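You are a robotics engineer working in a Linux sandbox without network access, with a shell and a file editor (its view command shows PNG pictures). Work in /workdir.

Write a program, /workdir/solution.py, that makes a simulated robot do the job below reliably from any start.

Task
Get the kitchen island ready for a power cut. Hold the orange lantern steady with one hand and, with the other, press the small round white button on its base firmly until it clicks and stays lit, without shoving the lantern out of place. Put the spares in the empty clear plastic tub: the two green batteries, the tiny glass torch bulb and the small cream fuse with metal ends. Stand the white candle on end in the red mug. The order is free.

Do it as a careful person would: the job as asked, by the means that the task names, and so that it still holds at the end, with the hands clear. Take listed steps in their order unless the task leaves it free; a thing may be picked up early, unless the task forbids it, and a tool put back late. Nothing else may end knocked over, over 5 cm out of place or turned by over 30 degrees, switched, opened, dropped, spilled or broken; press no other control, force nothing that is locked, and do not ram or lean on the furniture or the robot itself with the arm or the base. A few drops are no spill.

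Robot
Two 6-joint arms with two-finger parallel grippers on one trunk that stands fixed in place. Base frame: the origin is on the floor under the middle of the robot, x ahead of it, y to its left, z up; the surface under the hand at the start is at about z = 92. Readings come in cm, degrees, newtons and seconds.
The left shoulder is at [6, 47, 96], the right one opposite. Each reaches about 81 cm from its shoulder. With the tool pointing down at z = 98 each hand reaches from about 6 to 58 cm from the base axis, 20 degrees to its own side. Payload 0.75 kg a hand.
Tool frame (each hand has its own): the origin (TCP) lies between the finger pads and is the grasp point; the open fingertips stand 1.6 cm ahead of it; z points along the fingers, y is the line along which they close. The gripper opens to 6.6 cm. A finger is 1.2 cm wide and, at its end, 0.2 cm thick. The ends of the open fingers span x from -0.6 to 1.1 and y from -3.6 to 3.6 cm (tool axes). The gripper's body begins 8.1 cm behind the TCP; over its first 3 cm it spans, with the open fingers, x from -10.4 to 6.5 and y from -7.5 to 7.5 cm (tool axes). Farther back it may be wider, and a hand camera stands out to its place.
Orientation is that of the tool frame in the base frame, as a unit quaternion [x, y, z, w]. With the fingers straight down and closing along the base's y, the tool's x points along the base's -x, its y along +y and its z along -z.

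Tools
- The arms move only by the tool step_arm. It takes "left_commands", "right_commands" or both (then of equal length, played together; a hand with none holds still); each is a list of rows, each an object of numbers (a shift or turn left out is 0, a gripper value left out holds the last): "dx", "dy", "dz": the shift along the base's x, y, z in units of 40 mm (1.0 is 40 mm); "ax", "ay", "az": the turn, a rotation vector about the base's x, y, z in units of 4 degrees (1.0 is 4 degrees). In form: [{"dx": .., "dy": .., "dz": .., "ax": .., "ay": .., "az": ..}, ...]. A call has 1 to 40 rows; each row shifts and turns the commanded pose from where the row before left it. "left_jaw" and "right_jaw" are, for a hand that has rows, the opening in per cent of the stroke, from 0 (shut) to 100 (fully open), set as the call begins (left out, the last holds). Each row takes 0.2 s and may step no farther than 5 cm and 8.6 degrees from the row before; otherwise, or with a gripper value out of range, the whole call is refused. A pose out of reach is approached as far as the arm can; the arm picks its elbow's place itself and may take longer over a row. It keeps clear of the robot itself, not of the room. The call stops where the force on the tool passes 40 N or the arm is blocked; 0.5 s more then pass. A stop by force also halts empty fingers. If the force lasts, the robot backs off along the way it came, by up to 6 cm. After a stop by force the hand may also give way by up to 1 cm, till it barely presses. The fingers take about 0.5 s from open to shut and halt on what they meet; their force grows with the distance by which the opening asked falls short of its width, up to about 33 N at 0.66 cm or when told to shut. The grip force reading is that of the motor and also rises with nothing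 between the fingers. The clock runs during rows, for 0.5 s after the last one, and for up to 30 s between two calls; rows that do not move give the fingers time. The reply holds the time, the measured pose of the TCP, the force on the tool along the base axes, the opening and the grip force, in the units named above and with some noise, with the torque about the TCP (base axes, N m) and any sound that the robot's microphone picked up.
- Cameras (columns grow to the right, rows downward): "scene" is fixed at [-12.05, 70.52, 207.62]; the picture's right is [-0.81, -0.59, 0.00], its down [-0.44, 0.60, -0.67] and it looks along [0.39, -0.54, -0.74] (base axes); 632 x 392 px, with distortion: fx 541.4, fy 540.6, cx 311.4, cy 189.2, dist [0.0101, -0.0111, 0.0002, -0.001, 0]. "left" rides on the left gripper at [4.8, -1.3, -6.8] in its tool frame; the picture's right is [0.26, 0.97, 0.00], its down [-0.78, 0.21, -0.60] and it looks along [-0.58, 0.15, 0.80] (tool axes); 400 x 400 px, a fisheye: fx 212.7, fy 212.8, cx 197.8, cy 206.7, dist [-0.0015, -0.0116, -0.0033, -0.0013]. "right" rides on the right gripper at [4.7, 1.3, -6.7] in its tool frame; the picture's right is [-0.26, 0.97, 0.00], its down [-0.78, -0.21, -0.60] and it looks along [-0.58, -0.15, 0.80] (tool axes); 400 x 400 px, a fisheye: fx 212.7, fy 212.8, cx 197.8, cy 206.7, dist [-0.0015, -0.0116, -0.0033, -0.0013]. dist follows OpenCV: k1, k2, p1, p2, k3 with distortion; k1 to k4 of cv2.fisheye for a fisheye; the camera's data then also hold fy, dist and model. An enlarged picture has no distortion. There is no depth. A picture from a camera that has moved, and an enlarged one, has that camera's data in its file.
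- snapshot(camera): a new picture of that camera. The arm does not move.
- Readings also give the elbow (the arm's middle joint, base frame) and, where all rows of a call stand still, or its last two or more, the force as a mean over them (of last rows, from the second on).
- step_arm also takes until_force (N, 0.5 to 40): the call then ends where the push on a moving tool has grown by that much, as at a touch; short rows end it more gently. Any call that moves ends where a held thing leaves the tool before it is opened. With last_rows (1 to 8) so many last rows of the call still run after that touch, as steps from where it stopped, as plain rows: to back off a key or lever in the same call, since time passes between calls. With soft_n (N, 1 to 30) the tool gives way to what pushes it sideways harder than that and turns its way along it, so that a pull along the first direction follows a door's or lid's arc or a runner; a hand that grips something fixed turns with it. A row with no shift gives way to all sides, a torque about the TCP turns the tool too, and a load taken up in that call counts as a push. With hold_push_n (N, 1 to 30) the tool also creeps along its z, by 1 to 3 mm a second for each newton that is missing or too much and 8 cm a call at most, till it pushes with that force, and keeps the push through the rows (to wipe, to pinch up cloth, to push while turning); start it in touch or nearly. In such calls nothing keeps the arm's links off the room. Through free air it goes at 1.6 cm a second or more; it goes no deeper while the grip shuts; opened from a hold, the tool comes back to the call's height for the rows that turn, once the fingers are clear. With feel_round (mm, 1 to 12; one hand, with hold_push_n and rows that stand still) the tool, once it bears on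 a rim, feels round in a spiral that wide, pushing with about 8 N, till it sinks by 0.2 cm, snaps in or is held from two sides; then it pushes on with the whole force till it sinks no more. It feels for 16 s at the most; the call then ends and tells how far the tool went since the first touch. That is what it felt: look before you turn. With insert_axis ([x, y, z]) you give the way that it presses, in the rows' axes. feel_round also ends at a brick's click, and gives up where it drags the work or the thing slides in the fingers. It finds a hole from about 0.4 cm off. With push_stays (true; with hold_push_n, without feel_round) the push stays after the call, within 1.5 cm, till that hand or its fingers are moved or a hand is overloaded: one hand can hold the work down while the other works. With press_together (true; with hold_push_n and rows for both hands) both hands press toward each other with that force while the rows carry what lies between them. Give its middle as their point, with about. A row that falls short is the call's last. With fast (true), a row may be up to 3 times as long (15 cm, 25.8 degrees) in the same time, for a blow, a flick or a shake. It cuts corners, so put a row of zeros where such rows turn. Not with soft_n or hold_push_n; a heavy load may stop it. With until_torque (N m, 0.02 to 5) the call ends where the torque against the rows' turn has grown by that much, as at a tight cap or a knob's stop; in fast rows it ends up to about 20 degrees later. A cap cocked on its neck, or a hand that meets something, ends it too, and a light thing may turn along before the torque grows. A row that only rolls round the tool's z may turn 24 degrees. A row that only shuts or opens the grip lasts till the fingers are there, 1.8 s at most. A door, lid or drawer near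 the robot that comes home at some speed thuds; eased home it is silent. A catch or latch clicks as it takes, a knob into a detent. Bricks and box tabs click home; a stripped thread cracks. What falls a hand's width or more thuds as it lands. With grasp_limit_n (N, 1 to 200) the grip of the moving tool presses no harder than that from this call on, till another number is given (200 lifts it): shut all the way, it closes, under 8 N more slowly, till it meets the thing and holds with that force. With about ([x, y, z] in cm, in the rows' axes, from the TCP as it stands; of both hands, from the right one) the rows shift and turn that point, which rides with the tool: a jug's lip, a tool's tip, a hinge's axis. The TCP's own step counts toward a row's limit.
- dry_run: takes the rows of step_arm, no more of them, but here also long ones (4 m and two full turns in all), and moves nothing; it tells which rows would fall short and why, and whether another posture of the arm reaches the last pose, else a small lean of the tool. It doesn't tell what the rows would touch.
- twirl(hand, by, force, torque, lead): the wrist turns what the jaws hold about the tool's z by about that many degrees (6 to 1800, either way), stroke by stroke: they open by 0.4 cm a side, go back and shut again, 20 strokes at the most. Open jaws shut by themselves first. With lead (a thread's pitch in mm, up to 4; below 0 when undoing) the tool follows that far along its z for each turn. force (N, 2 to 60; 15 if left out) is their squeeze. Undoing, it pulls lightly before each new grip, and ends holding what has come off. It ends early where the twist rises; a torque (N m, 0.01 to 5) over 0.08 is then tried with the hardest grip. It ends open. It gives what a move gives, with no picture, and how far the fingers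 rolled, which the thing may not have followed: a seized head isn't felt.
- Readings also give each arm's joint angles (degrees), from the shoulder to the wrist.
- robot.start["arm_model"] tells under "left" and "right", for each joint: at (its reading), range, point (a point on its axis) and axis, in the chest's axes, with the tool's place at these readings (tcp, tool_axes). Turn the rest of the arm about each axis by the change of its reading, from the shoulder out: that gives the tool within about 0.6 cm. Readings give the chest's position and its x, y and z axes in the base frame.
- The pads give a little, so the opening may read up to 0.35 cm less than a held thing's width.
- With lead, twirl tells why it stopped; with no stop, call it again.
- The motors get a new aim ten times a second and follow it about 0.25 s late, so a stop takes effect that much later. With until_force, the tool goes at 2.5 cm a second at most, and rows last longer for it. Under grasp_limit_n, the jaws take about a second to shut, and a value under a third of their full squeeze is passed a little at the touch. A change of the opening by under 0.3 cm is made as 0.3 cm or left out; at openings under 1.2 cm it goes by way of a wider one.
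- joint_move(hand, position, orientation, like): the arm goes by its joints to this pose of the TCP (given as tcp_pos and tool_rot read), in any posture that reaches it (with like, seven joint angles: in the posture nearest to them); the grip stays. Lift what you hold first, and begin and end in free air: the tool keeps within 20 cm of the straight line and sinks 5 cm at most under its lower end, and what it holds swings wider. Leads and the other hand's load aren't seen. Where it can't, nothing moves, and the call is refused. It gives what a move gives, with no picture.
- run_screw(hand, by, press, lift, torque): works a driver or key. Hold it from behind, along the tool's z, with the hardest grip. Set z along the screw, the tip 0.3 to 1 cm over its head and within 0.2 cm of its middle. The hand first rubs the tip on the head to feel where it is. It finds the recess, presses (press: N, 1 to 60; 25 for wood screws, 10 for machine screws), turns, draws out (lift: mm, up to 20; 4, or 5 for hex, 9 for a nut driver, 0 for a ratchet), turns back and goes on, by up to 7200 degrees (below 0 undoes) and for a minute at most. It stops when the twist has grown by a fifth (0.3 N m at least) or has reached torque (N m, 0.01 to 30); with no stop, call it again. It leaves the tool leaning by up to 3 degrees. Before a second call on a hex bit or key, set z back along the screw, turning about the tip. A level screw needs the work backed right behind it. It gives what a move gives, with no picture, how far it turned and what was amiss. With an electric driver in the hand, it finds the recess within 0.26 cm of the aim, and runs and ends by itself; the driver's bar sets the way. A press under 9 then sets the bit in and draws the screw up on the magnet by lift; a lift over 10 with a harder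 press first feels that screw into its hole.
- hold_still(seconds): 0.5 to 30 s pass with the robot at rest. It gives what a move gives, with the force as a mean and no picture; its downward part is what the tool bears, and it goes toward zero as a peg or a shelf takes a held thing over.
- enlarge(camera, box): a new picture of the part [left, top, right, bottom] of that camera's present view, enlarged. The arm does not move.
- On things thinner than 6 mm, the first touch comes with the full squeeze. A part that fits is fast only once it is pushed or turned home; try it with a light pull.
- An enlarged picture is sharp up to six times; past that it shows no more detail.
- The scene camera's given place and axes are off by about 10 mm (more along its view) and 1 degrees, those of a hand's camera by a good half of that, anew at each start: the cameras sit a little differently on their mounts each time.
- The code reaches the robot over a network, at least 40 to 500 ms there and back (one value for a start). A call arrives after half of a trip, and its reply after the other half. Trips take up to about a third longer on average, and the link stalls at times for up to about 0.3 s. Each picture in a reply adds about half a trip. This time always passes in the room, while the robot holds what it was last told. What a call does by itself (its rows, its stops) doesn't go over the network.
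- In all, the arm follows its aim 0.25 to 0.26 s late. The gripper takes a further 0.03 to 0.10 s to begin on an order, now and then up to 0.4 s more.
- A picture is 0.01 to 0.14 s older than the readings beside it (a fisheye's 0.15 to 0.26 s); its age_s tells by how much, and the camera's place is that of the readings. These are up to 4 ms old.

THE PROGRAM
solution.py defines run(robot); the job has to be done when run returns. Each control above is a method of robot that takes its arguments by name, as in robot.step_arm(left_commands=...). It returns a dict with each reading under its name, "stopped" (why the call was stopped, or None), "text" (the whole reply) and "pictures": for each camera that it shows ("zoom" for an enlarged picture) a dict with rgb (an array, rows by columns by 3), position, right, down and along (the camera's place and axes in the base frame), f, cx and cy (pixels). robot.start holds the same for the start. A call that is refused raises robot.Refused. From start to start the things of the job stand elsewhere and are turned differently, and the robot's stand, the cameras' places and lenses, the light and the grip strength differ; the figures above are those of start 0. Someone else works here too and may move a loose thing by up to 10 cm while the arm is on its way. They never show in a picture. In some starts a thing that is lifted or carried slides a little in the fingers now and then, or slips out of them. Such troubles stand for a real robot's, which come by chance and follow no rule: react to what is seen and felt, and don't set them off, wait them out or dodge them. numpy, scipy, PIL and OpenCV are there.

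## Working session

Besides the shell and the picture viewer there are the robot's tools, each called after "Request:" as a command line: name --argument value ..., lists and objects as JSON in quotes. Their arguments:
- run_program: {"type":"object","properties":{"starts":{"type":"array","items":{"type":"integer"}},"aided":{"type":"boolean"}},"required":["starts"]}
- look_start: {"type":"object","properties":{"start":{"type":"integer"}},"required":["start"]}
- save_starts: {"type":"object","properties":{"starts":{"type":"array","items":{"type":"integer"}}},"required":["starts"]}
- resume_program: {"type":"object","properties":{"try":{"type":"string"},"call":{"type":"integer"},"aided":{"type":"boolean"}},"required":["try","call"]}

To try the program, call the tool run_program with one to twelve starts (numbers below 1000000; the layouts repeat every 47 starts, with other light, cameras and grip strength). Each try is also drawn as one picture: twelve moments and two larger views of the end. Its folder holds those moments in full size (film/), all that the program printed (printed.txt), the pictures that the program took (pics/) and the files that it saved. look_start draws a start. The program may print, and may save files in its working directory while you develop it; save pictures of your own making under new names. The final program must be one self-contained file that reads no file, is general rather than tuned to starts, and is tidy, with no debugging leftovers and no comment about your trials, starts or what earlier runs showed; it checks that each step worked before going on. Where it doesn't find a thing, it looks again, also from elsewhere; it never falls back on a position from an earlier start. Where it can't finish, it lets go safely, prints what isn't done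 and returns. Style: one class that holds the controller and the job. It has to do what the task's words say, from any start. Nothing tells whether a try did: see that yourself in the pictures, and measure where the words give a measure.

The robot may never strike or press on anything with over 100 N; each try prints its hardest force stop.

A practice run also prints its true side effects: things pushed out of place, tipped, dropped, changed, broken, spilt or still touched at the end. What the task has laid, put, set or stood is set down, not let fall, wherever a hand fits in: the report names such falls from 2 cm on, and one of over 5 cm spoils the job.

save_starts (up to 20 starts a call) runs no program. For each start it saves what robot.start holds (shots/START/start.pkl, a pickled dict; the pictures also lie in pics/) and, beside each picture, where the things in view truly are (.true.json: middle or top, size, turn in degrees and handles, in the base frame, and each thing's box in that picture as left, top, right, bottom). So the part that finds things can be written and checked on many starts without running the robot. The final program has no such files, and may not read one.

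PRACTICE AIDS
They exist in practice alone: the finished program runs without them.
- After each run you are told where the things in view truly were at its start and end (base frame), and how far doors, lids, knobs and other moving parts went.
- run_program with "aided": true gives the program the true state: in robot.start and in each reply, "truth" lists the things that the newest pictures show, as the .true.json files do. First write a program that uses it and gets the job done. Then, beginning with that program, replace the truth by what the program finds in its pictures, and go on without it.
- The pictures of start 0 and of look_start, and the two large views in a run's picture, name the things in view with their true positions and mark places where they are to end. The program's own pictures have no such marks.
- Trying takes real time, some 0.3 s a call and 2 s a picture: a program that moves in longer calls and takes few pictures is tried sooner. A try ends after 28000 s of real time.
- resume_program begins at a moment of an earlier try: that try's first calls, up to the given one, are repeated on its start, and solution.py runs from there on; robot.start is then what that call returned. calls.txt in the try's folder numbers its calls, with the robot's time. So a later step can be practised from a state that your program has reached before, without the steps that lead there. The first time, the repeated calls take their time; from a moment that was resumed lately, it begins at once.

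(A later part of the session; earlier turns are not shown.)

```bash
cd /workdir; cat src/50_see.py src/60_track.py
```

```text
    # -- seeing

    def mask_arms(self, view, own=None):
        """Marks the robot's arms as hiding the room, then takes the view's colour balance."""
        for arm in self.arms:
            q = self.joints(arm)
            load = arm.held.spheres if arm.held else np.zeros((0, 4))
            centres, radii = arm_spheres(arm, q, arm.opening, load)
            if arm is own:
                tcp, tool = self.pose(arm)
                for side in (-1, 1):
                    paint(view.seen, project(view, tcp + finger_outline(side, arm.opening) @ tool.T), 0)
                first = len(radii) - len(load)
                centres, radii = np.vstack([centres[:8], centres[first:]]), np.r_[radii[:8], radii[first:]]
            for centre, radius in zip(centres, radii + 0.6 * (arm is not own)):
                if unit(centre - view.position) @ view.axes[:, 2] > 0.3:
                    paint(view.seen, project(view, ring(centre, centre - view.position, 1.15 * radius, 12)), 0)
        if view.model == "fisheye":
            rows, cols = np.indices(view.seen.shape)
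            off_centre = np.hypot(cols - view.centre[0], rows - view.centre[1])
            view.seen[(off_centre > view.focal[0]) | (rows > view.centre[1] + 0.58 * view.focal[1])] = 0
        view.seen = grow(view.seen, -2)
        view.white = worktop_colour(view)
        return view

    def scene_picture(self, picture):
        return moved(make_view(picture), self.scene_error)

    def scene_view(self, points, detail=0.09):
        """One view of some points, joined from enlargements that resolve detail cm."""
        whole = self.scene_picture(self.robot.start["pictures"]["scene"])
        size = np.array(whole.rgb.shape[1::-1])
        zoom = np.clip(np.median(length(points - whole.position)) / whole.focal[0] / detail, 1.2, 5.8)
        pixels = np.clip(project(whole, points.reshape(-1, 3)), 0, size - 1)
        pixels = pixels[((pixels > 0) & (pixels < size - 1)).all(1)]
        if not len(pixels):
            return None
        tile, low, high = size / zoom, pixels.min(0) - 2, pixels.max(0) + 2
        tiles = []
        for top in spaced(low[1], high[1], tile[1]):
            row = pixels[(pixels[:, 1] >= top) & (pixels[:, 1] <= top + tile[1]), 0]
            for left in spaced(row.min() - 2, row.max() + 2, tile[0]) if len(row) else ():
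                corner = np.clip([left, top], 0, size - tile)
                box = np.round(np.r_[corner, corner + tile]).astype(int).tolist()
                tiles.append(self.scene_picture(self.call("enlarge", camera="scene", box=box)["pictures"]["zoom"]))
        return self.mask_arms(tiles[0] if len(tiles) == 1 else mosaic(tiles, whole))

    def hand_picture(self, arm, picture):
        """A hand camera's picture, placed where the camera is thought to be."""
        view = make_view(picture)
        view.read_axes, read_tool = view.axes, view.axes @ arm.lens_axes.T
        view.motors = self.read_joints(arm, (view.position - read_tool @ arm.lens, read_tool))
        tcp, tool = self.pose(arm, view.motors + arm.offsets)
        view.position, view.axes = tcp + tool @ (arm.lens + arm.lens_error), tool @ arm.lens_axes
        view.arm, view.points = arm, None
        return self.mask_arms(view, arm)

    def magnified(self, view, point, radius):
        """An enlargement round a point of the view that a hand camera has just taken."""
        half = np.clip(radius * view.focal[0] / length(point - view.position), 34, 150)
        middle = np.clip(project(view, point), half, view.rgb.shape[0] - half)
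        box = np.round(np.r_[middle - half, middle + half]).astype(int).tolist()
        zoom = make_view(self.call("enlarge", camera=view.arm.name, box=box)["pictures"]["zoom"])
        zoom.position, zoom.axes = view.position, view.axes @ view.read_axes.T @ zoom.axes
        return self.mask_arms(zoom, view.arm)

    def tool_of(self, view):
        """The tool's pose, from the pose of its camera."""
        tool = view.axes @ view.arm.lens_axes.T
        return view.position - tool @ (view.arm.lens + view.arm.lens_error), tool

    def learn_pose(self, view):
        """Refits an arm's joint offsets to all its registered views, and keeps what the newest leaves over."""
        arm = view.arm
        arm.fixes.append((view.motors, *self.tool_of(view)))
        motors, tcps, tools = (np.array(part) for part in zip(*arm.fixes))

        def misfit(offsets):
            tcp, tool = forward(arm, motors + offsets)
            return np.hstack([tcps - tcp, turn_between(tool, tools)])

        arm.offsets = least_squares(lambda x: np.r_[(misfit(x) / POSE_SPREAD).ravel(), x / JOINT_SPREAD],
                                    arm.offsets, loss="soft_l1").x
        arm.slip = misfit(arm.offsets)[-1]

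    def extend_chart(self, view):
        """Adds what a view shows of the grain where the chart has none yet."""
        found = grain(view)
        if found is not None:
            window, points, _, pattern, _ = found
            slope = 2.2 if view.model is None else 1.2
            steep = length((points - view.position)[..., :2]) < slope * (view.position[2] - TOP)
            blank = (self.chart[window] == 0) & (points[..., 0] > self.edge + 0.6)
            self.chart[window] = np.where(blank & steep, pattern, self.chart[window])

    def glance(self, arm):
        return self.hand_picture(arm, self.call("snapshot", camera=arm.name)["pictures"][arm.name])

    def snap(self, arm):
        """Takes a hand picture and, where the chart allows, corrects the hand's pose by it."""
        view = self.glance(arm)
        fixed = register(self.chart, view, 1.0 if len(arm.fixes) > 2 else 2.5)
        if fixed is None:
            return view
        self.learn_pose(fixed)
        if fixed.position[2] > TOP + 14:
            self.extend_chart(fixed)
        return fixed

    def vantage(self, arm, point, distance, toward=-UP, slant=30, without=()):
        """A posture from which the hand camera sees a point well, looking roughly along toward, or None."""
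        count = 2500
        rays = unit(toward + self.random.normal(0, np.radians(slant) / 1.5, (count, 3)))
        beside_fingers = unit(arm.lens_axes @ [0, -0.42, 1])
        tools = frame(rays, self.random.normal(size=(count, 3))) @ frame(beside_fingers, [0, 1.0, 0]).T
        lenses = point - rays * distance * self.random.uniform(0.9, 1.25, (count, 1))
        q, ease = self.postures(arm, lenses - tools @ arm.lens, tools)
        cost = length(rays - toward) * 60 / slant + effort(self.joints(arm), q) + 0.1 * np.maximum(12 - ease, 0)
        sights = np.linspace(point - 2.5 * rays, lenses, 25, axis=1)
        order = np.argsort(cost)
        order = order[((ease > 2) & (clearance(sights, 0, self.standing(without)) > 0.7))[order]][:700]
        order = order[self.gap(arm, q[order], self.solids(arm)) > 3] if len(order) else order
        return q[order[0]] if len(order) else None

    def look_at(self, arm, point, distance, **options):
        """Brings a hand camera to see a point and takes a picture, or gives None."""
        for _ in range(2):
            posture = self.vantage(arm, point, distance, **options)
            path = None if posture is None else self.route(arm, posture)
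            if path is not None:
                self.travel(arm, posture, path)
                return self.snap(arm)
        return None

    # -- the first survey

    def survey(self):
        """Charts the worktop, calibrates the cameras and finds the things."""
        glimpses = [self.hand_picture(arm, self.robot.start["pictures"][arm.name]) for arm in self.arms]
        for arm in self.arms:
            folded = self.rest_posture(arm)
            self.drive(arm, [np.r_[self.joints(arm)[0], folded[1:]], folded])
        scene = self.scene_view(plane_grid(WORK_LOW, (WORK_HIGH - WORK_LOW).astype(int) // 2 + 1, cell=2))
        self.edge = front_edge(scene)
        self.extend_chart(scene)
        self.things = list(filter(None, [self.detect("lantern", [scene])]))
        views = [register(self.chart, view, 3.0) for view in glimpses]
        for arm, glimpse, first in zip(self.arms, glimpses, views[:]):
            if first is not None:
                self.learn_pose(first)
            own = [glimpse]
            for inward, aside in ((18, 42), (17, 22), (9, 6)):
                spot = at_height([self.edge + inward, aside * np.sign(arm.shoulder[1])], 0)
                own.append(self.look_at(arm, spot, 30))
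            self.calibrate_friction(arm)
            self.park(arm)
            own = [view for view in own if view is not None]
            self.calibrate_lens(arm, own)
            views += own[1:]
        self.take_stock(self.calibrate_scene(scene, [view for view in views if view and view.points is not None]))

    def calibrate_lens(self, arm, views):
        """Finds where the hand camera truly sits on its hand."""
        for _ in range(3):
            error = camera_offset([posed(view, arm.lens, arm.lens_axes) for view in views], arm.opening)
            if error is not None:
                arm.lens_error = error
                return
            spot = at_height([self.edge + 8, arm.shoulder[1] * self.random.uniform(0.7, 1.1)], 0)
            views = list(filter(None, views + [self.look_at(arm, spot, 18)]))
        raise Setback(f"the {arm.name} camera does not show the fingertips")

    def calibrate_scene(self, scene, views):
        """Fits the scene camera's pose to the hand views, redraws the chart and gives all views anew."""
        picks = [np.linspace(0, len(view.points) - 1, 40).astype(int) for view in views]

        def placed(values):
            camera, result = moved(scene, values[:6]), []
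            for i, view in enumerate(views):
                arm, first = view.arm, 6 + 6 * (view.arm is self.arms[1])
                tcp, tool = forward(arm, view.motors + values[first:first + 6])
                rays = (view.points[picks[i]] - scene.position) @ scene.axes @ camera.axes.T
                lens = posed(view, tcp + tool @ (arm.lens + arm.lens_error), tool @ arm.lens_axes)
                result.append((moved(lens, values[18 + 6 * i:24 + 6 * i]),
                               camera.position + rays * (TOP - camera.position[2]) / rays[:, 2:]))
            return result

        spread = np.r_[np.ones(6), JOINT_SPREAD, JOINT_SPREAD, np.tile(POSE_SPREAD, len(views))]

        def misfit(values):
            errors = [project(view, points) - view.pixels[pick] for (view, points), pick in zip(placed(values), picks)]
            return np.r_[np.ravel(errors) / 0.7, values / spread]

        start = np.r_[np.zeros(6), self.arms[0].offsets, self.arms[1].offsets, np.zeros(6 * len(views))]
        values = least_squares(misfit, start, method="lm", x_scale=spread, max_nfev=12 * len(start)).x
        self.scene_error = values[:6]
        scene, views = moved(scene, values[:6]), [view for view, _ in placed(values)]
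        self.chart[:], self.edge = 0, front_edge(scene)
        for arm in self.arms:
            arm.fixes = []
        for view in [scene] + views:
            self.extend_chart(view)
        for view in views:
            self.learn_pose(view)
        return [scene] + views

    # -- keeping track of the things

    def known(self, kind):
        """The first thing of a kind that is known and not yet where it belongs, or None."""
        return next((thing for thing in self.things if thing.kind.endswith(kind) and not thing.home), None)

    def missing(self, kind):
        """Whether a thing of a kind is neither known to stand somewhere nor in a hand."""
        things = self.things + [arm.held.thing for arm in self.arms if arm.held]
        return sum(thing.kind.endswith(kind) for thing in things) < (2 if kind == "battery" else 1)

    def contents(self, kind):
        """The things that have been put in the tub or the mug."""
        return [thing for thing in self.things if thing.home and container_for(thing) == kind]

    def unhidden(self, views, without=(), point=None):
        """Views in which the known things, or those in front of a point, count as unseen."""
        return [hiding(view, [thing for thing in self.besides(without) if point is None or thing.kind == "battery"
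                              or length(thing.centre - view.position) < length(point - view.position) + 3])
                for view in views]

    def detect(self, kind, views, point=None, reach=13.0, without=(), enough=None):
        """Finds a thing of a kind, besides the known ones, near a point or anywhere. Gives None if there is none."""
        deepest = self.edge + FREE_DEPTH + (0 if kind == "tub" else 5)      # the glasses at the back look like a tub
        low, high = np.array([self.edge - 1, WORK_LOW[1]]), np.array([deepest, WORK_HIGH[1]])
        if point is not None:
            low, high = np.maximum(low, point[:2] - reach), np.minimum(high, point[:2] + reach)
        taken = [cylinder(*on(thing, part[:2]), part[2])
                 for thing in self.besides(without) for part in SHAPES[thing.kind]]
        if not views or (high - low).min() < 1:
            return None
        views = self.unhidden(views, without)
        thing = likeliest(kind, views, low, high, lambda at: clearance(at[..., None, :], 0, taken) > 0.4, self.random)
        if thing is None or thing.score < (enough or ENOUGH[kind]):
            return None
        if kind == "lantern" and facing_evidence(thing, views) < 0:
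            thing.yaw = wrap(thing.yaw + 180)
        return thing

    def sight(self, kind, views, point, **options):
        """Like detect, but finds a battery whether it stands or lies."""
        shapes = ("battery", "lying battery") if kind.endswith("battery") else (kind,)
        found = [self.detect(shape, views, point, **options) for shape in shapes]
        views = self.unhidden(views, options.get("without", ()))
        return max(filter(None, found), default=None,
                   key=lambda thing: agreement(thing, views) + 0.1 * (thing.kind == "battery"))

    def take_stock(self, views):
        """Finds all things in the views of the survey."""
        self.things = []
        for kind in ("lantern", "mug", "battery", "battery", "tub", "candle", "fuse", "bulb"):
            self.things += filter(None, [self.detect(kind, views)])

    def review(self, view=None):
        """Notes where a tall thing has been moved to, by a view or a new one of the scene camera."""
        view = view or self.mask_arms(self.scene_picture(self.call("snapshot", camera="scene")["pictures"]["scene"]))
        for thing in self.things:
            if thing.kind in ("lantern", "mug", "battery") and not thing.home:
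                if settle(thing, [view], 0.5, self.random).score < 0.6 * ENOUGH[thing.kind]:
                    found = self.detect(thing.kind, [view], thing.centre, without=[thing])
                    if found and found.score > 1.25 * ENOUGH[thing.kind] and length(found.centre - thing.centre) > 2.5:
                        thing.centre, thing.yaw = found.centre, found.yaw

    def search(self, kind):
        """Looks for a thing that is missing: where it was last seen, and then ever more widely."""
        last, views = self.last_seen.get(kind), []
        spots = [] if last is None else [last] * 2
        spots += [at_height([self.edge + self.random.uniform(8, 22), y], 0) for y in (20, -5, 42, -30, -50, 8, -18, 30)]
        for count, spot in enumerate(spots):
            near = last if count < 2 else None
            for arm in sorted(self.arms, key=lambda arm: length(arm.shoulder - spot))[:1 + (count == 1)]:
                self.park(self.other(arm))
                toward = unit(spot - arm.shoulder + self.random.normal(0, 25, 3) - 90 * UP)
                views += filter(None, [self.look_at(arm, spot, 27, toward=toward)])
            if count in (0, 2):
                self.park(arm)
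                corner, size = (WORK_LOW, WORK_HIGH - WORK_LOW) if near is None else (near[:2] - 13, np.full(2, 26))
                views += filter(None, [self.scene_view(plane_grid(corner, size.astype(int) // 2 + 1, cell=2))])
            thing = self.sight(kind, views, near)
            if thing:
                thing.credit = 2 * (last is not None and length(thing.centre - last) < 1.5)
                for content in self.contents(kind):
                    content.centre = content.centre + thing.centre - last
                self.things.append(thing)
                return
        self.vain_searches.append(kind)

    def obtain(self, kind):
        """A thing of a kind that is yet to be dealt with. It is searched for if none is known."""
        if not self.known(kind) and self.vain_searches.count(kind) < 3:
            self.search(kind)
        if not self.known(kind):
            raise Setback(f"no {kind} is to be seen")
        return self.known(kind)

    def find_obstacles(self):
        """Searches for the missing ones of the things that a hand could knock against."""
        for kind in TALL:
            while self.missing(kind) and kind not in self.vain_searches:
                self.search(kind)

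    def forget(self, thing):
        self.things, self.last_seen[thing.kind.split()[-1]] = self.besides([thing]), thing.centre

    def confirm(self, thing, views):
        """Corrects a thing's pose by close views. It is a setback if they do not show it there."""
        inside = self.contents("tub") if thing.kind == "tub" else []
        views = self.unhidden(filter(None, views), [thing] + inside, thing.centre)
        found = settle(thing, views, 0.7, self.random, both_ends=len(views) > 1)
        if found.score > 0.8 * ENOUGH[thing.kind] and length(found.centre - thing.centre) < 2.5:
            thing.centre, thing.yaw = found.centre, found.yaw
        elif thing.credit:
            thing.credit -= 1
        else:
            self.forget(thing)
            raise Setback(f"the {thing.kind} does not show where it was")

    def overview(self, thing):
        """An enlargement of a thing from the scene camera."""
        reach, height = size_of(thing.kind)[1] + 3, max(part[3][2] for part in LOOKS[thing.kind]) + 2
        corners = [[x, y, z] for x in (-reach, reach) for y in (-reach, reach) for z in (0, height)]
        return self.scene_view(thing.centre + corners, detail=0.13)

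    def look_at_end(self, candle, side):
        """A view of one end of the candle from somewhere above, and an enlargement of that end."""
        tip = on(candle, [8 * side, 0, 1.05])
        arm = min(self.arms, key=lambda arm: length(arm.shoulder - tip))
        self.park(self.other(arm))
        view = self.look_at(arm, tip, 15, toward=unit(self.random.normal(-UP, 0.2)), slant=20, without=[candle])
        if view is None:
            raise Setback("the candle's end cannot be seen")
        self.confirm(candle, [view])
        return view, self.magnified(view, on(candle, [8 * side, 0, 1.05]), 2.8)

    def find_wick(self, candle):
        """Looks at both ends of the candle until the wick shows, and makes the candle's x axis point to it."""
        clarity = np.zeros(2)
        for _ in range(4):
            views, ends = zip(*[self.look_at_end(candle, side) for side in (1, -1)])
            self.confirm(candle, views)
            clarity += [wick_contrast(end, on(candle, [8 * side, 0, 1.05]), side * heading(candle.yaw))
                        for end, side in zip(ends, (1, -1))]
            if clarity.max() > 0.08 + 2 * clarity.min():
                break
        candle.yaw = wrap(candle.yaw + 180 * (clarity[1] > clarity[0]))
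```

```bash
cd /workdir; cat src/70_carry.py
```

```text
    # -- picking and placing

    def tub_places(self, kind, tub, facings):
        """Random poses for a spare in the tub, what each costs and the way up from it.

        The less room a pose leaves for batteries that are yet to come, the more it costs.
        """
        small, solids, count = kind in SMALL, self.standing()[1:], len(facings)
        drop = 0.35 * small + 3.5 * self.random.random(count) ** 3
        facings = facings @ turn(small * self.random.normal(0, 10, (count, 3)))
        centres, radii = thing_spheres(kind)
        centres = centres @ np.swapaxes(facings, 1, 2)
        lowest = (centres[..., 2] - radii).min(1) if small else 0
        origins = on(tub, np.c_[self.random.uniform(-4, 4, (count, 2)), TUB_FLOOR + drop - lowest])
        room, below = (room_for(kind, origins - fall * UP, facings, solids) for fall in (0, drop[:, None]))
        costs = (1.3 if small else 2) * drop + 3 * (drop > 1.6) + 4 * np.exp(-np.maximum(below, -0.8) / 0.5)
        costs[drop - lowest > 3.9] = np.inf
        if not any(thing.kind.endswith("battery") for thing in self.contents("tub")):
            spots = on(tub, plane_grid([-3.2, -3.2], (9, 9), TUB_FLOOR - TOP, 0.8).reshape(-1, 3))
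            spots = spots[room_for("battery", spots, np.eye(3), solids) > 0.3]
            apart = np.min([length((origins + centre)[:, None, :2] - spots[:, :2])
                            for centre in centres.swapaxes(0, 1)], axis=0)
            left = ramp(apart - radii[0] - GRIPS["battery"][0] / 2, 0.3, 1.3).sum(1)
            costs += 15 * (1 - left / (len(spots) + 1)) if small else 12 * np.exp(-left / 4)
        return origins, facings, np.where(room > 0.25, costs, np.inf), (TUB_HEIGHT + 2.5 - drop[:, None]) * UP

    def mug_places(self, kind, mug, facings):
        """Poses for the candle on its foot in the mug, what each costs and the way up from it."""
        facings = facings @ about(1, -90)
        origins = mug.centre + MUG_FLOOR * UP - facings @ SHAPES[kind][0][0]
        return origins, facings, np.zeros(len(facings)), np.tile(10.5 * UP, (len(facings), 1))

    def worktop_places(self, kind, worktop, facings):
        """Random poses on the free worktop, what each costs and the way up from it. The candle's top may be raised."""
        count = len(facings)
        origins = self.random.uniform([self.edge + 8, -45, TOP], [self.edge + 22, 45, TOP], (count, 3))
        room = room_for(kind, origins, facings, self.standing() + [lambda p: p[..., 0] - self.edge + 1])
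        tilts = (kind == "candle") * np.maximum(self.random.uniform(-40, 40, count), 0)
        costs = 6 * np.exp(-np.abs(room) / 3) + np.maximum(length(origins - worktop.centre) - 45, 0) / 2 + tilts
        foot = facings @ SHAPES[kind][0][0]
        facings = facings @ about(1, -tilts) @ about(0, 180 * (tilts > 0) * self.random.integers(0, 2, count))
        origins += foot - facings @ SHAPES[kind][0][0]
        return origins, facings, np.where(room > 2, costs, np.inf), np.tile(7 * UP, (count, 1))

    def rate_grasps(self, arm, thing, solids, strength=0.0, count=4000, lifting=True):
        """The possible ones of some random grasps, in the thing's own frame, with their ways in and their costs."""
        tcp, tool, cost = grasps(thing.kind, self.random, count, lifting)
        back, facing = 7 * unit(UP - tool[:, 2, 1, None] * tool[..., 1] - tool[..., 2]), about(2, thing.yaw)
        way, reach = self.reach_costs(arm, on(thing, tcp), facing @ tool, back @ facing.T, strength)
        cost = self.with_gaps(arm, way, cost + reach, solids, GRIPS[thing.kind][1], most=max(1500, count // 3))
        options = SimpleNamespace(tcp=tcp, tool=tool, back=back, way=way.swapaxes(0, 1), cost=cost)
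        return among(options, np.isfinite(cost))

    def plan_place(self, arm, thing, grasp, target, count=40000):
        """The cheapest way to set a thing down with one of some grasps: in the tub, in the mug or on the worktop."""
        if not len(grasp.cost):
            return None
        grasp = among(grasp, np.arange(count) % len(grasp.cost))
        places = {"tub": self.tub_places, "mug": self.mug_places, "worktop": self.worktop_places}[target.kind]
        outstretched = bearing(target.centre - arm.shoulder) - bearing(grasp.tool[..., 2])
        facings = about(2, self.random.normal(outstretched, self.random.choice([25, 140], count)))
        origin, facing, cost, back = places(thing.kind, target, facings)
        for tried in arm.held.tried if arm.held else ():
            cost += 6 * np.exp(-(length(origin - tried) / 2.5) ** 2)
        tcp, tool = origin + np.einsum("nij,nj->ni", facing, grasp.tcp), facing @ grasp.tool
        way, reach = self.reach_costs(arm, tcp, tool, back)
        cost = self.with_gaps(arm, way, grasp.cost + cost + reach + effort(grasp.way[:, -1], way[-1]),
                              self.solids(arm, [thing]), GRIPS[thing.kind][0] + 1, most=count // 5)
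        best = cost.argmin()
        return SimpleNamespace(arm=arm, grasp=among(grasp, best), origin=origin[best], tcp=tcp[best], tool=tool[best],
                               back=back[best], posture=way[-1, best], cost=cost[best])

    def approach(self, arm, thing, grasp):
        """Opens the fingers for a thing and brings them to where the way in to a grasp begins."""
        self.park(self.other(arm))
        if abs(self.width(arm) - GRIPS[thing.kind][1]) > 0.3:
            self.set_jaw(arm, GRIPS[thing.kind][1])
        self.travel(arm, grasp.way[-1])

    def close_in(self, arm, thing, grasp, short=0.0):
        """Moves along the way in to a grasp, up to a share of it short of its end."""
        tool = about(2, thing.yaw) @ grasp.tool
        arm.way_out = on(thing, grasp.tcp + grasp.back), tool
        self.glide(arm, on(thing, grasp.tcp + short * grasp.back), tool, 0.4 if short else 0.2)

    def grip(self, arm, thing, grasp):
        """Shuts the fingers on a thing. It is a setback if they do not come to its width."""
        width, opening, force = GRIPS[thing.kind]
        if not -0.5 < self.set_jaw(arm, 0, force) - width < 0.4:
            self.set_jaw(arm, opening)
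            raise Setback(f"the grip on the {thing.kind} failed")
        arm.held = SimpleNamespace(thing=thing, grasp=grasp, width=arm.opening, posture=self.joints(arm),
                                   spheres=np.zeros((0, 4)), tried=[])

    def check_grip(self, arm):
        """It is a setback if the fingers have lost what they held."""
        if arm.held and self.width(arm) < 0.55 * arm.held.width:
            thing, arm.held = arm.held.thing, None
            self.set_jaw(arm, GRIPS[thing.kind][1])
            if thing.kind == "lantern":
                self.bear(arm, np.zeros(3), self.joints(arm))
            else:
                thing.centre, self.let_go = at_height(self.pose(arm)[0], 0), thing
                self.forget(thing)
            raise Setback(f"the {thing.kind} has slipped out of the {arm.name} hand")

    def note_load(self, arm):
        """Notes the room that the held thing takes up in the tool frame."""
        (centres, radii), grasp = thing_spheres(arm.held.thing.kind), arm.held.grasp
        arm.held.spheres = np.c_[(centres - grasp.tcp) @ grasp.tool, radii]

    def glance_at_load(self, arm):
        """A hand picture in the tool frame, in which what the hand holds is not left out."""
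        held, arm.held = arm.held, None
        try:
            return posed(self.glance(arm), arm.lens + arm.lens_error, arm.lens_axes)
        finally:
            arm.held = held

    def check_candle(self, arm):
        """It is a setback if the candle has turned between the fingers. Notes how it is held now."""
        view, swung = self.glance_at_load(arm), self.joints(arm) + np.outer([-2, 2], np.eye(6)[0])
        self.drive(arm, [swung[self.gap(arm, swung, self.solids(arm)).argmax()]])
        grasp = arm.held.grasp
        shift = candle_shift(view, self.glance_at_load(arm), grasp, self.random)
        if abs(shift[0]) > 10:
            grasp.tcp, grasp.tool = swivelled(grasp, shift)
            self.note_load(arm)
            raise Setback("the candle has turned between the fingers")

    def lower(self, arm, tcp, tool, beyond):
        """Lowers a load to a pose, or some cm beyond it, until it is felt to rest. Gives its height above the pose."""
        self.glide(arm, tcp + 0.9 * UP, tool, within=0.25)
        (here, tool), lag = self.pose(arm), 0
        while lag < 0.3 and here[2] > tcp[2] - beyond + 0.1:
            goal = here - min(0.45, here[2] - tcp[2] + beyond) * UP
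            self.drive(arm, self.line(arm, self.joints(arm), goal, tool), pace=0.5)
            here, tool = self.pose(arm)
            lag = max(lag + here[2] - goal[2] - 0.1, 0)
        self.check_grip(arm)
        return here[2] - tcp[2]

    def release(self, arm, opening):
        """Lets go of the held thing where it is, and notes its pose."""
        (tcp, tool), thing, grasp = self.pose(arm), arm.held.thing, arm.held.grasp
        facing = tool @ grasp.tool.T
        thing.centre, thing.yaw = at_height(tcp - facing @ grasp.tcp, 0), bearing(facing[:, 0])
        self.set_jaw(arm, opening)
        arm.held, self.things = None, self.besides([thing]) + [thing]

    def put(self, arm, target):
        """Sets the held thing down at a target, and tells whether there was a way to."""
        thing, grasp, tried = arm.held.thing, among(arm.held.grasp, None), arm.held.tried
        grasp.way, inside = self.joints(arm)[None, None], target.kind != "worktop"
        place = cheapest([self.plan_place(arm, thing, grasp, target)])
        if place is None or inside and len(tried) > 2:
            return False
        self.travel(arm, place.posture)
        self.check_grip(arm)
        if thing.kind == "candle":
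            self.check_candle(arm)
        view, planned = self.snap(arm), target.centre
        if inside:
            self.confirm(target, [view, self.overview(target)])
        tcp = place.tcp + target.centre - planned
        self.glide(arm, tcp + place.back, place.tool, within=0.7)
        arm.way_out = tcp + place.back, place.tool
        tried.append(place.origin)
        height = self.lower(arm, tcp, place.tool, beyond={"candle": 0.9, "battery": 0.2}.get(thing.kind, 0))
        if not -0.7 < height < 0.8 and len(tried) == 1:
            raise Setback(f"the {thing.kind} does not come to rest at the right height")
        self.release(arm, STROKE if target.kind == "mug" else GRIPS[thing.kind][0] + 1)
        if inside:
            thing.home, self.let_go = True, thing
        if target.kind == "mug":
            thing.kind, thing.centre = "standing candle", target.centre
        self.withdraw(arm)
        return True

    def pick(self, thing, targets):
        """Takes a thing up so that it can be set down at the first possible one of some targets."""
        if thing.kind == "candle":
            self.find_wick(thing)
        for target in targets:
            for count in (4000, 40000):
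                options = ((arm, self.rate_grasps(arm, thing, self.solids(arm), count=count)) for arm in self.arms)
                plan = cheapest(self.plan_place(arm, thing, grasp, target) for arm, grasp in options)
                if plan:
                    return self.take(plan.arm, thing, plan.grasp)
        raise Setback(f"no hand can take the {thing.kind}")

    def take(self, arm, thing, grasp):
        """Closes in on a thing, checking its place on the way, grips it and lifts it."""
        self.approach(arm, thing, grasp)
        for short in (0.45, 0):
            self.confirm(thing, [self.snap(arm)])
            self.close_in(arm, thing, grasp, short)
        self.grip(arm, thing, grasp)
        self.note_load(arm)
        self.things = self.besides([thing])
        self.withdraw(arm)
        self.check_grip(arm)
        return arm

    def deliver(self, kind, container, count=1):
        """Sees to it that a container holds count things of a kind.

        A thing goes by way of the worktop if it needs another grip or the other arm.
        """
        container = self.obtain(container)
        self.check_delivery(container)
        self.find_obstacles()
        while sum(thing.kind.endswith(kind) for thing in self.contents(container.kind)) < count:
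            nearby = worktop_before(min(self.arms, key=lambda arm: length(arm.shoulder - container.centre)))
            laden = next((arm for arm in self.arms if arm.held), None)
            arm = laden or self.pick(self.obtain(kind), [container, nearby])
            if not self.put(arm, container):
                self.put(arm, nearby)
                raise Setback(f"the {kind} has to be gripped anew")
            self.check_delivery(container)

    def look_into(self, container):
        """Views of a container from a hand above it and from the scene camera. Corrects its pose by them."""
        arm = min(self.arms, key=lambda arm: length(self.pose(arm)[0] - container.centre))
        above = self.look_at(arm, container.centre + 4 * UP, 18, slant=20,
                             without=[container] + self.contents(container.kind))
        if above:
            above.seen = grow(above.seen, -6)       # the very tip of a finger would pass for a metal cap
        self.park(arm)
        views = [view for view in (above, self.overview(container)) if view]
        self.confirm(container, views)
        return views

    def shows_inside(self, thing, container, views):
        """Whether views show a thing in a container. Notes where it has come to rest.

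        A small thing is judged from above alone, and leniently, as nothing else in the tub is like it.
        """
        views = [posed(view, view.position - TUB_FLOOR * UP, view.axes) for view in views]
        where = {"point": container.centre, "without": [thing, container]}
        if container.kind == "mug":
            found = self.detect("standing candle", views, reach=2.8, **where)
        elif thing.kind in SMALL:
            found = self.detect(thing.kind, views[:1], reach=5.5, enough=0.3, **where)
        else:
            found = self.sight(thing.kind, views, reach=5.5, **where)
        if not found or np.abs((found.centre - container.centre) @ about(2, container.yaw)).max() > 5.4:
            return False
        thing.kind, thing.centre, thing.yaw = found.kind, found.centre, found.yaw
        return True

    def find_inside(self, thing, container):
        """Looks into a container, a few times if need be, and tells whether a thing shows among its contents."""
        others = [other for other in self.contents(container.kind) if other is not thing]
        biggest_first = sorted([thing] + others, key=lambda each: -size_of(each.kind)[0])
        for _ in range(3):
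            views = self.look_into(container)
            if any([self.shows_inside(each, container, views) and each is thing for each in biggest_first]):
                return True
        return False

    def check_delivery(self, container):
        """Looks for the thing that last left a hand, if it was meant for a container. Unless inside, it is lost."""
        thing = self.let_go
        if thing is None or container_for(thing) != container.kind:
            return
        inside = length(thing.centre - container.centre) < 12 and self.find_inside(thing, container)
        self.let_go = None
        if inside:
            thing.home, self.things = True, self.besides([thing]) + [thing]
        elif thing.home:
            self.forget(thing)
            raise Setback(f"the {thing.kind} does not show in the {container.kind}")

    def unload(self):
        """Sets down on the worktop whatever the hands still hold."""
        for arm in self.arms:
            if arm.held and not self.put(arm, worktop_before(arm)):
                raise Setback(f"there is no room for the {arm.held.thing.kind}")
```

```bash
cd /workdir; grep -E "SETBACK|deliver|light_l|restore|unload|stroke lantern" runs/041_start331/log.txt | cut -c1-170 | head -70
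```

```text
  28     66s deliver fuse tub
  28     66s  check_delivery tub
  33     79s SETBACK the fuse does not show where it was
  37     89s deliver fuse tub
  37     89s  check_delivery tub
  62    135s  check_delivery tub
  68    147s deliver bulb tub
  68    147s  check_delivery tub
  92    191s  check_delivery tub
  98    203s deliver battery tub
  98    203s  check_delivery tub
 129    254s  check_delivery tub
 135    269s deliver battery tub 2
 135    269s  check_delivery tub
 146    290s SETBACK the battery has slipped out of the left hand
 149    298s deliver battery tub 2
 149    298s  check_delivery tub
 172    346s SETBACK the battery has to be gripped anew
 175    351s deliver battery tub 2
 175    351s  check_delivery tub
 196    394s SETBACK the battery has to be gripped anew
 199    399s deliver battery tub 2
 199    399s  check_delivery tub
 220    443s SETBACK the battery has to be gripped anew
 223    448s deliver battery tub 2
 223    448s  check_delivery tub
 242    489s SETBACK the battery has to be gripped anew
 245    494s deliver battery tub 2
 245    494s  check_delivery tub
 264    534s SETBACK the battery has to be gripped anew
 267    539s deliver battery tub 2
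 267    539s  check_delivery tub
 286    580s SETBACK the battery has to be gripped anew
 289    585s deliver battery tub 2
 289    585s  check_delivery tub
 310    627s SETBACK the battery has to be gripped anew
 313    632s deliver battery tub 2
 313    632s  check_delivery tub
 335    675s SETBACK the battery has to be gripped anew
 338    680s deliver battery tub 2
 338    680s  check_delivery tub
 372    739s SETBACK the battery has to be gripped anew
 375    744s unload
 377    746s deliver candle mug
 377    746s  check_delivery mug
 410    805s  check_delivery mug
 416    819s light_lantern
 418    819s  stroke lantern * *
 440    898s  stroke lantern * *
 509   1021s deliver battery tub 2
 509   1021s  check_delivery tub
 528   1062s SETBACK the battery has to be gripped anew
 531   1067s deliver battery tub 2
 531   1067s  check_delivery tub
 550   1108s SETBACK the battery has to be gripped anew
 553   1112s deliver battery tub 2
 553   1112s  check_delivery tub
 572   1151s SETBACK the battery has to be gripped anew
 575   1156s deliver battery tub 2
 575   1156s  check_delivery tub
 596   1198s SETBACK the battery has to be gripped anew
 599   1203s deliver battery tub 2
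 599   1203s  check_delivery tub
 619   1243s SETBACK the battery has to be gripped anew
 622   1248s deliver battery tub 2
 622   1248s  check_delivery tub
 641   1286s SETBACK the battery has to be gripped anew
 644   1291s deliver battery tub 2
 644   1291s  check_delivery tub
 663   1331s SETBACK the battery has to be gripped anew
```

```bash
cd /workdir; awk '$1>=135 && $1<=224' runs/041_start331/log.txt | cut -c1-200 | head -90; cat src/30_things.py
```

```text
 135    269s deliver battery tub 2
 135    269s  check_delivery tub
 135    269s  pick battery .
 135    269s   plan left 1445 grasps -> tub 5.7 at [54.64 11.12  0.46] z [ 0.55 -0.14 -0.83] roll 0.00
 135    269s   plan right 0 grasps -> tub None
 135    269s   take left battery *
 136    272s    jaw left 5.6 -> 5.58 F 0.0 tip [26.54 47.35 26.96] z [ 0.33 -0.   -0.94] q [  1. -35.  94.  -0. 101.   1.]
 138    277s    confirm battery(46.2,26.1,0.0,0) -> battery(46.2,26.2,0.0,0) 0.60 reg err(-0.1,-0.4,-151) z3.0 t0
 140    280s    confirm battery(46.2,26.2,0.0,0) -> battery(46.1,26.1,0.0,0) 0.69 reg err(-0.2,-0.5,-151) z3.0 t0
 142    283s    jaw left 0 -> 3.24 F 32.8 tip [46.5  26.63  3.87] z [ 0.4   0.39 -0.83] q [-42.  17.  91.  36.  73.  83.]
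 146    290s    jaw left 5.6 -> 5.58 F 0.1 tip [45.02 24.99 10.3 ] z [ 0.4   0.39 -0.83] q [-45.  14.  82.  34.  84.  88.]
 146    290s SETBACK the battery has slipped out of the left hand
 146    290s recover
 149    298s deliver battery tub 2
 149    298s  check_delivery tub
 153    304s  detect battery ('battery(39.9,28.5,0.0,0)', 0.44, 'err(-0.5,-0.2,130) z1.7 t90')
 153    304s  detect lying battery ('lying battery(40.2,28.2,0.0,140)', 0.75, 'err(-0.2,-0.5,-90) z1.7 t90')
 153    304s  pick lying battery .
 153    304s   plan left 1329 grasps -> tub inf at [52.65 13.92  0.43] z [-0.03  0.19 -0.98] roll -0.08
 153    304s   plan right 0 grasps -> tub None
 153    304s   plan left 11600 grasps -> tub inf at [54.4  14.56  0.4 ] z [ 0.34 -0.12 -0.93] roll -0.19
 153    304s   plan right 0 grasps -> tub None
 153    304s   plan left 1283 grasps -> worktop 3.3 at [45.35 43.9   0.  ] z [-0.06  0.02 -1.  ] roll -0.01
 153    304s   plan right 0 grasps -> worktop None
 153    304s   take left lying battery *
 154    315s    jaw left 5.2 -> 5.19 F 0.0 tip [26.75 47.06 26.66] z [ 0.34  0.   -0.94] q [ -0. -35.  95.   0. 100.  -0.]
 156    318s    confirm lying battery(40.2,28.2,0.0,140) -> lying battery(40.0,28.4,0.0,140) 0.94 reg err(-0.4,-0.3,-90) z1.7 t90
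 158    320s    confirm lying battery(40.0,28.4,0.0,140) -> lying battery(39.9,28.5,0.0,140) 0.82 reg err(-0.5,-0.2,-90) z1.7 t90
 160    325s    jaw left 0 -> 3.2 F 32.8 tip [39.85 28.39  0.33] z [-0.05  0.03 -1.  ] q [-29.  12.  99.   0.  73.  11.]
 162    328s  put left tub
 162    328s   plan left 1 grasps -> tub inf at [56.68 13.83  0.64] z [-0.01  0.06 -1.  ] roll -0.01
 162    328s  put left worktop
 162    328s   plan left 1 grasps -> worktop 3.0 at [40.54 29.09  0.  ] z [-0.05  0.04 -1.  ] roll -0.01
 169    340s   lowered [-0.05  0.02  0.04] width 3.2
 169    340s   release left 4.4
 170    342s    jaw left 4.4 -> 4.41 F 0.0 tip [40.45 29.23  0.49] z [-0.05  0.04 -1.  ] q [-28.  12.  98.   1.  74.  15.]
 172    346s SETBACK the battery has to be gripped anew
 172    346s recover
 175    351s deliver battery tub 2
 175    351s  check_delivery tub
 175    351s  pick lying battery .
 175    351s   plan left 1309 grasps -> tub inf at [49.34 11.64  2.34] z [ 0.2  -0.25 -0.95] roll -0.01
 175    351s   plan right 0 grasps -> tub None
 175    351s   plan left 11637 grasps -> tub inf at [52.67 12.45  0.71] z [ 0.16 -0.41 -0.9 ] roll -0.01
 175    351s   plan right 0 grasps -> tub None
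 175    351s   plan left 1310 grasps -> worktop 3.0 at [45.34 40.32  0.  ] z [ 0.05 -0.03 -1.  ] roll -0.01
 175    351s   plan right 0 grasps -> worktop None
 175    351s   take left lying battery *
 176    360s    jaw left 5.2 -> 5.23 F 0.1 tip [26.59 46.77 26.61] z [ 0.34 -0.   -0.94] q [ -0. -36.  95.  -0. 100.  -0.]
 178    364s    confirm lying battery(40.5,29.1,0.0,137) -> lying battery(40.7,29.3,0.0,136) 0.78 reg err(-0.3,-0.3,-91) z1.7 t90
 181    367s    confirm lying battery(40.7,29.3,0.0,136) -> lying battery(40.7,29.3,0.0,137) 0.76 reg err(-0.3,-0.3,-90) z1.7 t90
 183    371s    jaw left 0 -> 3.24 F 32.9 tip [40.67 29.24  0.46] z [ 0.04 -0.05 -1.  ] q [-26.   8. 104.  -1.  66.  17.]
 185    375s  put left tub
 185    375s   plan left 1 grasps -> tub inf at [55.41 12.03  3.37] z [ 0.05 -0.03 -1.  ] roll -0.01
 185    375s  put left worktop
 185    375s   plan left 1 grasps -> worktop 2.9 at [41.41 31.27  0.  ] z [ 0.04 -0.04 -1.  ] roll -0.01
 193    388s   lowered [-0.1   0.05  0.05] width 3.24
 193    388s   release left 4.4
 194    390s    jaw left 4.4 -> 4.45 F 0.0 tip [41.34 31.26  0.44] z [ 0.05 -0.04 -1.  ] q [-24.   7. 104.  -1.  65.  12.]
 196    394s SETBACK the battery has to be gripped anew
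 196    394s recover
 199    399s deliver battery tub 2
 199    399s  check_delivery tub
 199    399s  pick lying battery .
 199    399s   plan left 1426 grasps -> tub inf at [51.52  9.35  1.56] z [ 0.01 -0.01 -1.  ] roll 0.00
 199    399s   plan right 0 grasps -> tub None
 199    399s   plan left 12721 grasps -> tub inf at [56.74 14.12  1.44] z [ 0.01 -0.02 -1.  ] roll 0.02
 199    399s   plan right 0 grasps -> tub None
 199    399s   plan left 1437 grasps -> worktop 3.1 at [43.68 44.53  0.  ] z [ 0.08 -0.03 -1.  ] roll 0.00
 199    399s   plan right 0 grasps -> worktop None
 199    399s   take left lying battery *
 200    410s    jaw left 5.2 -> 5.15 F 0.0 tip [26.97 46.72 26.64] z [ 0.34  0.   -0.94] q [ -1. -35.  95.   1. 100.  -1.]
 202    414s    confirm lying battery(41.3,31.3,0.0,145) -> lying battery(41.4,31.3,0.0,145) 0.77 reg err(-0.4,-0.4,-90) z1.7 t90
 204    416s    confirm lying battery(41.4,31.3,0.0,145) -> lying battery(41.5,31.3,0.0,146) 0.76 reg err(-0.3,-0.4,-89) z1.7 t90
 206    420s    jaw left 0 -> 3.24 F 32.5 tip [41.64 31.05  0.37] z [ 0.07 -0.04 -1.  ] q [-24.   7. 105.  -1.  64.  11.]
 208    424s  put left tub
 208    424s   plan left 1 grasps -> tub inf at [48.83 13.37  2.53] z [-0.02  0.08 -1.  ] roll 0.00
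 208    424s  put left worktop
 208    424s   plan left 1 grasps -> worktop 3.0 at [40.79 31.35  0.  ] z [ 0.07 -0.04 -1.  ] roll 0.00
 217    437s   lowered [0.12 0.1  0.27] width 3.24
 217    437s   release left 4.4
 218    439s    jaw left 4.4 -> 4.45 F 0.1 tip [40.98 31.52  0.22] z [ 0.07 -0.05 -1.  ] q [-23.   6. 107.  -1.  63.  10.]
 220    443s SETBACK the battery has to be gripped anew
 220    443s recover
 223    448s deliver battery tub 2
 223    448s  check_delivery tub
 223    448s  pick lying battery .
 223    448s   plan left 1442 grasps -> tub inf at [54.5  12.11  3.54] z [ 0.22 -0.08 -0.97] roll -0.09
 223    448s   plan right 0 grasps -> tub None
 223    448s   plan left 12851 grasps -> tub inf at [49.4  11.79  3.71] z [ 0.24 -0.05 -0.97] roll 0.15


# ------------------------------------------------------------------ things

# Each kind of thing as cylinders (from, to, radius) in its own frame, whose origin is on the worktop.
SHAPES = {
    "lantern": [((0, 0, 0), (0, 0, 11.2), 6.0), ((0, 0, 19.4), (0, 0, 20.6), 5.4), ((0, 0, 11), (0, 0, 21.3), 4.4),
                ((0, 0, 21), (0, 0, 22.1), 2.2), ((-4.6, 0, BAR), (4.6, 0, BAR), 0.55),
                ((-4.1, 0, 21), (-4.1, 0, BAR), 0.55), ((4.1, 0, 21), (4.1, 0, BAR), 0.55),
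                ((7, 0, 2), (7, 0, 8.5), 0.9), ((7.4, 0, 2.6), (10.9, 0, 2.6), 1.05)],
    "mug": [((0, 0, 0), (0, 0, 9), 3.9), ((5.6, 0, 1.5), (5.6, 0, 8.2), 2.2)],
    "tub": [((0, 0, 0), (0, 0, TUB_HEIGHT), TUB_STRAIGHT + TUB_CORNER)],
    "battery": [((0, 0, 0), (0, 0, 6), 1.7)],
    "lying battery": [((-3, 0, 1.7), (3, 0, 1.7), 1.7)],
    "fuse": [((-2.5, 0, 0.7), (2.5, 0, 0.7), 0.7)],
    "bulb": [((-1.4, 0, 0.6), (1.4, 0, 0.6), 0.6)],
    "candle": [((-8, 0, 1.05), (8, 0, 1.05), 1.05)],
    "standing candle": [((0, 0, 0), (0, 0, 17.5), 1.5)],
}

# How each kind is gripped: its width, the opening on the way to it and the force.
GRIPS = {"lantern": (1.0, 3.8, 200), "battery": (3.4, 5.6, 200), "lying battery": (3.4, 5.2, 200),
         "fuse": (1.4, 2.8, 20), "bulb": (1.1, 2.5, 7), "candle": (2.1, 3.6, 200)}

SMALL, TALL = ("fuse", "bulb"), ("lantern", "mug", "tub", "battery")


def make_thing(kind, centre, yaw=0.0, score=0.0):
    """A thing is home once it is where the job wants it. Its credit is how many poor close views are overlooked."""
    return SimpleNamespace(kind=kind, centre=np.array(centre, float), yaw=float(yaw), score=score, home=False, credit=0)


def container_for(thing):
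    return "mug" if thing.kind.endswith("candle") else "tub"


def worktop_before(arm):
    """The part of the worktop that an arm reaches easily, as a target for setting things down."""
    return make_thing("worktop", arm.shoulder)


def on(thing, points):
    """Points of a thing's own frame, in the base frame."""
    return thing.centre + np.asarray(points, float) @ about(2, thing.yaw).T


def tub_walls(tub):
    def distance(p):
        x, y, z = np.moveaxis((p - tub.centre) @ about(2, tub.yaw), -1, 0)
        side = box_distance(np.abs(x) - TUB_STRAIGHT, np.abs(y) - TUB_STRAIGHT) - TUB_CORNER + 0.05 * (TUB_HEIGHT - z)
        return box_distance(np.abs(side) - 0.15, z - TUB_HEIGHT)
    return distance


def thing_solids(thing):
    if thing.kind == "tub":
        return [tub_walls(thing)]
    return [cylinder(*on(thing, [start, end]), radius) for start, end, radius in SHAPES[thing.kind]]


def thing_spheres(kind):
    """Centres, in its own frame, and radii of spheres that fill a kind of thing."""
    centres, radii = [], []
    for start, end, radius in SHAPES[kind]:
        start, end = np.array([start, end], float)
        inset = unit(end - start) * min(0.6 * radius, length(end - start) / 2)
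        count = int(length(end - start) / radius / 1.5) + 1 + (length(end - start) > 2 * radius)
        centres += list(np.linspace(start + inset, end - inset, count))
        radii += [radius] * count
    return np.array(centres), np.array(radii)


def room_for(kind, origins, facings, solids):
    """The gap that a kind of thing leaves to some solids at each of some poses."""
    centres, radii = thing_spheres(kind)
    return clearance(origins[..., None, :] + centres @ np.swapaxes(facings, -1, -2), radii, solids)


def back_of_worktop(edge):
    """Where glasses and dishes stand, and the tall machines behind them, as one solid."""
    def distance(p):
        before, height = edge + FREE_DEPTH - p[..., 0], p[..., 2] - TOP
        return np.minimum(box_distance(before, height - 10), box_distance(before + 14, height - 45))
    return distance


def grasps(kind, random, count, lifting=True):
    """Random grasps in a thing's own frame: the TCPs, the tool's orientations and what each costs.

    A lantern that is not to be lifted may also be held by either upright of its handle.
    """
    def drawn(limit):
        return random.uniform(-limit, limit, count)

    tools = DOWN @ about(2, 180 * random.integers(0, 2, count))
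    if kind == "battery":
        tools, heights = about(2, drawn(180)) @ about(1, drawn(55)) @ tools, 5.0 + drawn(0.4)
        points, depths = heights[:, None] * UP, np.full(count, 1.0)
        costs = 1.5 * np.abs(tools[:, 2, 0]) + 2 * (heights - 4.6) ** 2
    elif kind == "lantern":
        tools = about(0, drawn(100)) @ about(1, drawn(75)) @ tools
        over_weight = 0.8 - 0.85 * tools[:, 0, 2]       # the crank's side is heavier, and the pads bear near their tips
        points = np.c_[over_weight, np.zeros(count), np.full(count, BAR)]
        side = random.integers(-1, 2, count) * (not lifting)
        points = np.where(side[:, None], np.c_[4.1 * side, np.zeros(count), BAR - 2.6 + drawn(0.3)], points)
        tools = about(1, 90 * side) @ tools
        depths, costs = np.full(count, 1.3), 1.5 * np.abs(tools[:, 2, 1]) + 1.5 * np.abs(side)
    else:
        radius, daring = SHAPES[kind][0][2], np.abs(drawn(1))
        askew = daring * drawn(32) * (kind in SMALL)        # the fingers turn a small thing square as they shut
        tools = about(2, askew) @ about(0, daring * drawn(36)) @ about(1, drawn(56)) @ tools
        points = np.c_[(kind == "candle") * (4.5 + drawn(1.2)), np.zeros(count), np.full(count, radius)]
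        lean, roll = np.abs(tools[:, 2, :2]).T
        depths = np.minimum((radius - 0.1 - (radius + 0.3) * roll - TIP_HALF_WIDTH * lean) / -tools[:, 2, 2], 1.2)
        costs = lean + 4 * roll + 60 * roll ** 2 + (askew / 9) ** 2
    return points + depths[:, None] * tools[..., 2] - tools @ TIP, tools, costs


def swivelled(grasp, changes):
    """The TCPs and orientations of a grasp once the thing has turned by an angle between the pads and shifted."""
    pads, tools = TIP - [0, 0, 0.9], grasp.tool @ about(1, changes[..., 0])
    return grasp.tcp + grasp.tool @ pads - tools @ pads + changes[..., 1:], tools


def presses(lantern, random, count):
    """Random poses of a shut hand with its tip on the button: the TCPs, the orientations and what each costs."""
    inward = heading(lantern.yaw + 90)
    tools = frame(inward + random.normal(0, 0.7, (count, 3)), random.normal(size=(count, 3)))
    push = inward @ tools
    tip_first = (push[:, 2] > 0.15 + np.abs(push[:, :2]) @ [0.36, 0.43]) & (tools[:, 2, 2] < 0)
    costs = 5 * (1 - push[:, 2]) + 6 * np.maximum(-push[:, 0], 0)
    return on(lantern, BUTTON) - touch_points(tools, inward), tools, np.where(tip_first, costs, np.inf)


def touch_points(tools, way):
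    """From the TCP to where a shut hand first touches what it moves toward."""
    leading = TIP + [TIP_HALF_WIDTH, 0.15, 0] * np.clip(2 * way @ tools, -1, 1)
    return np.einsum("...ij,...j", tools, leading)
```

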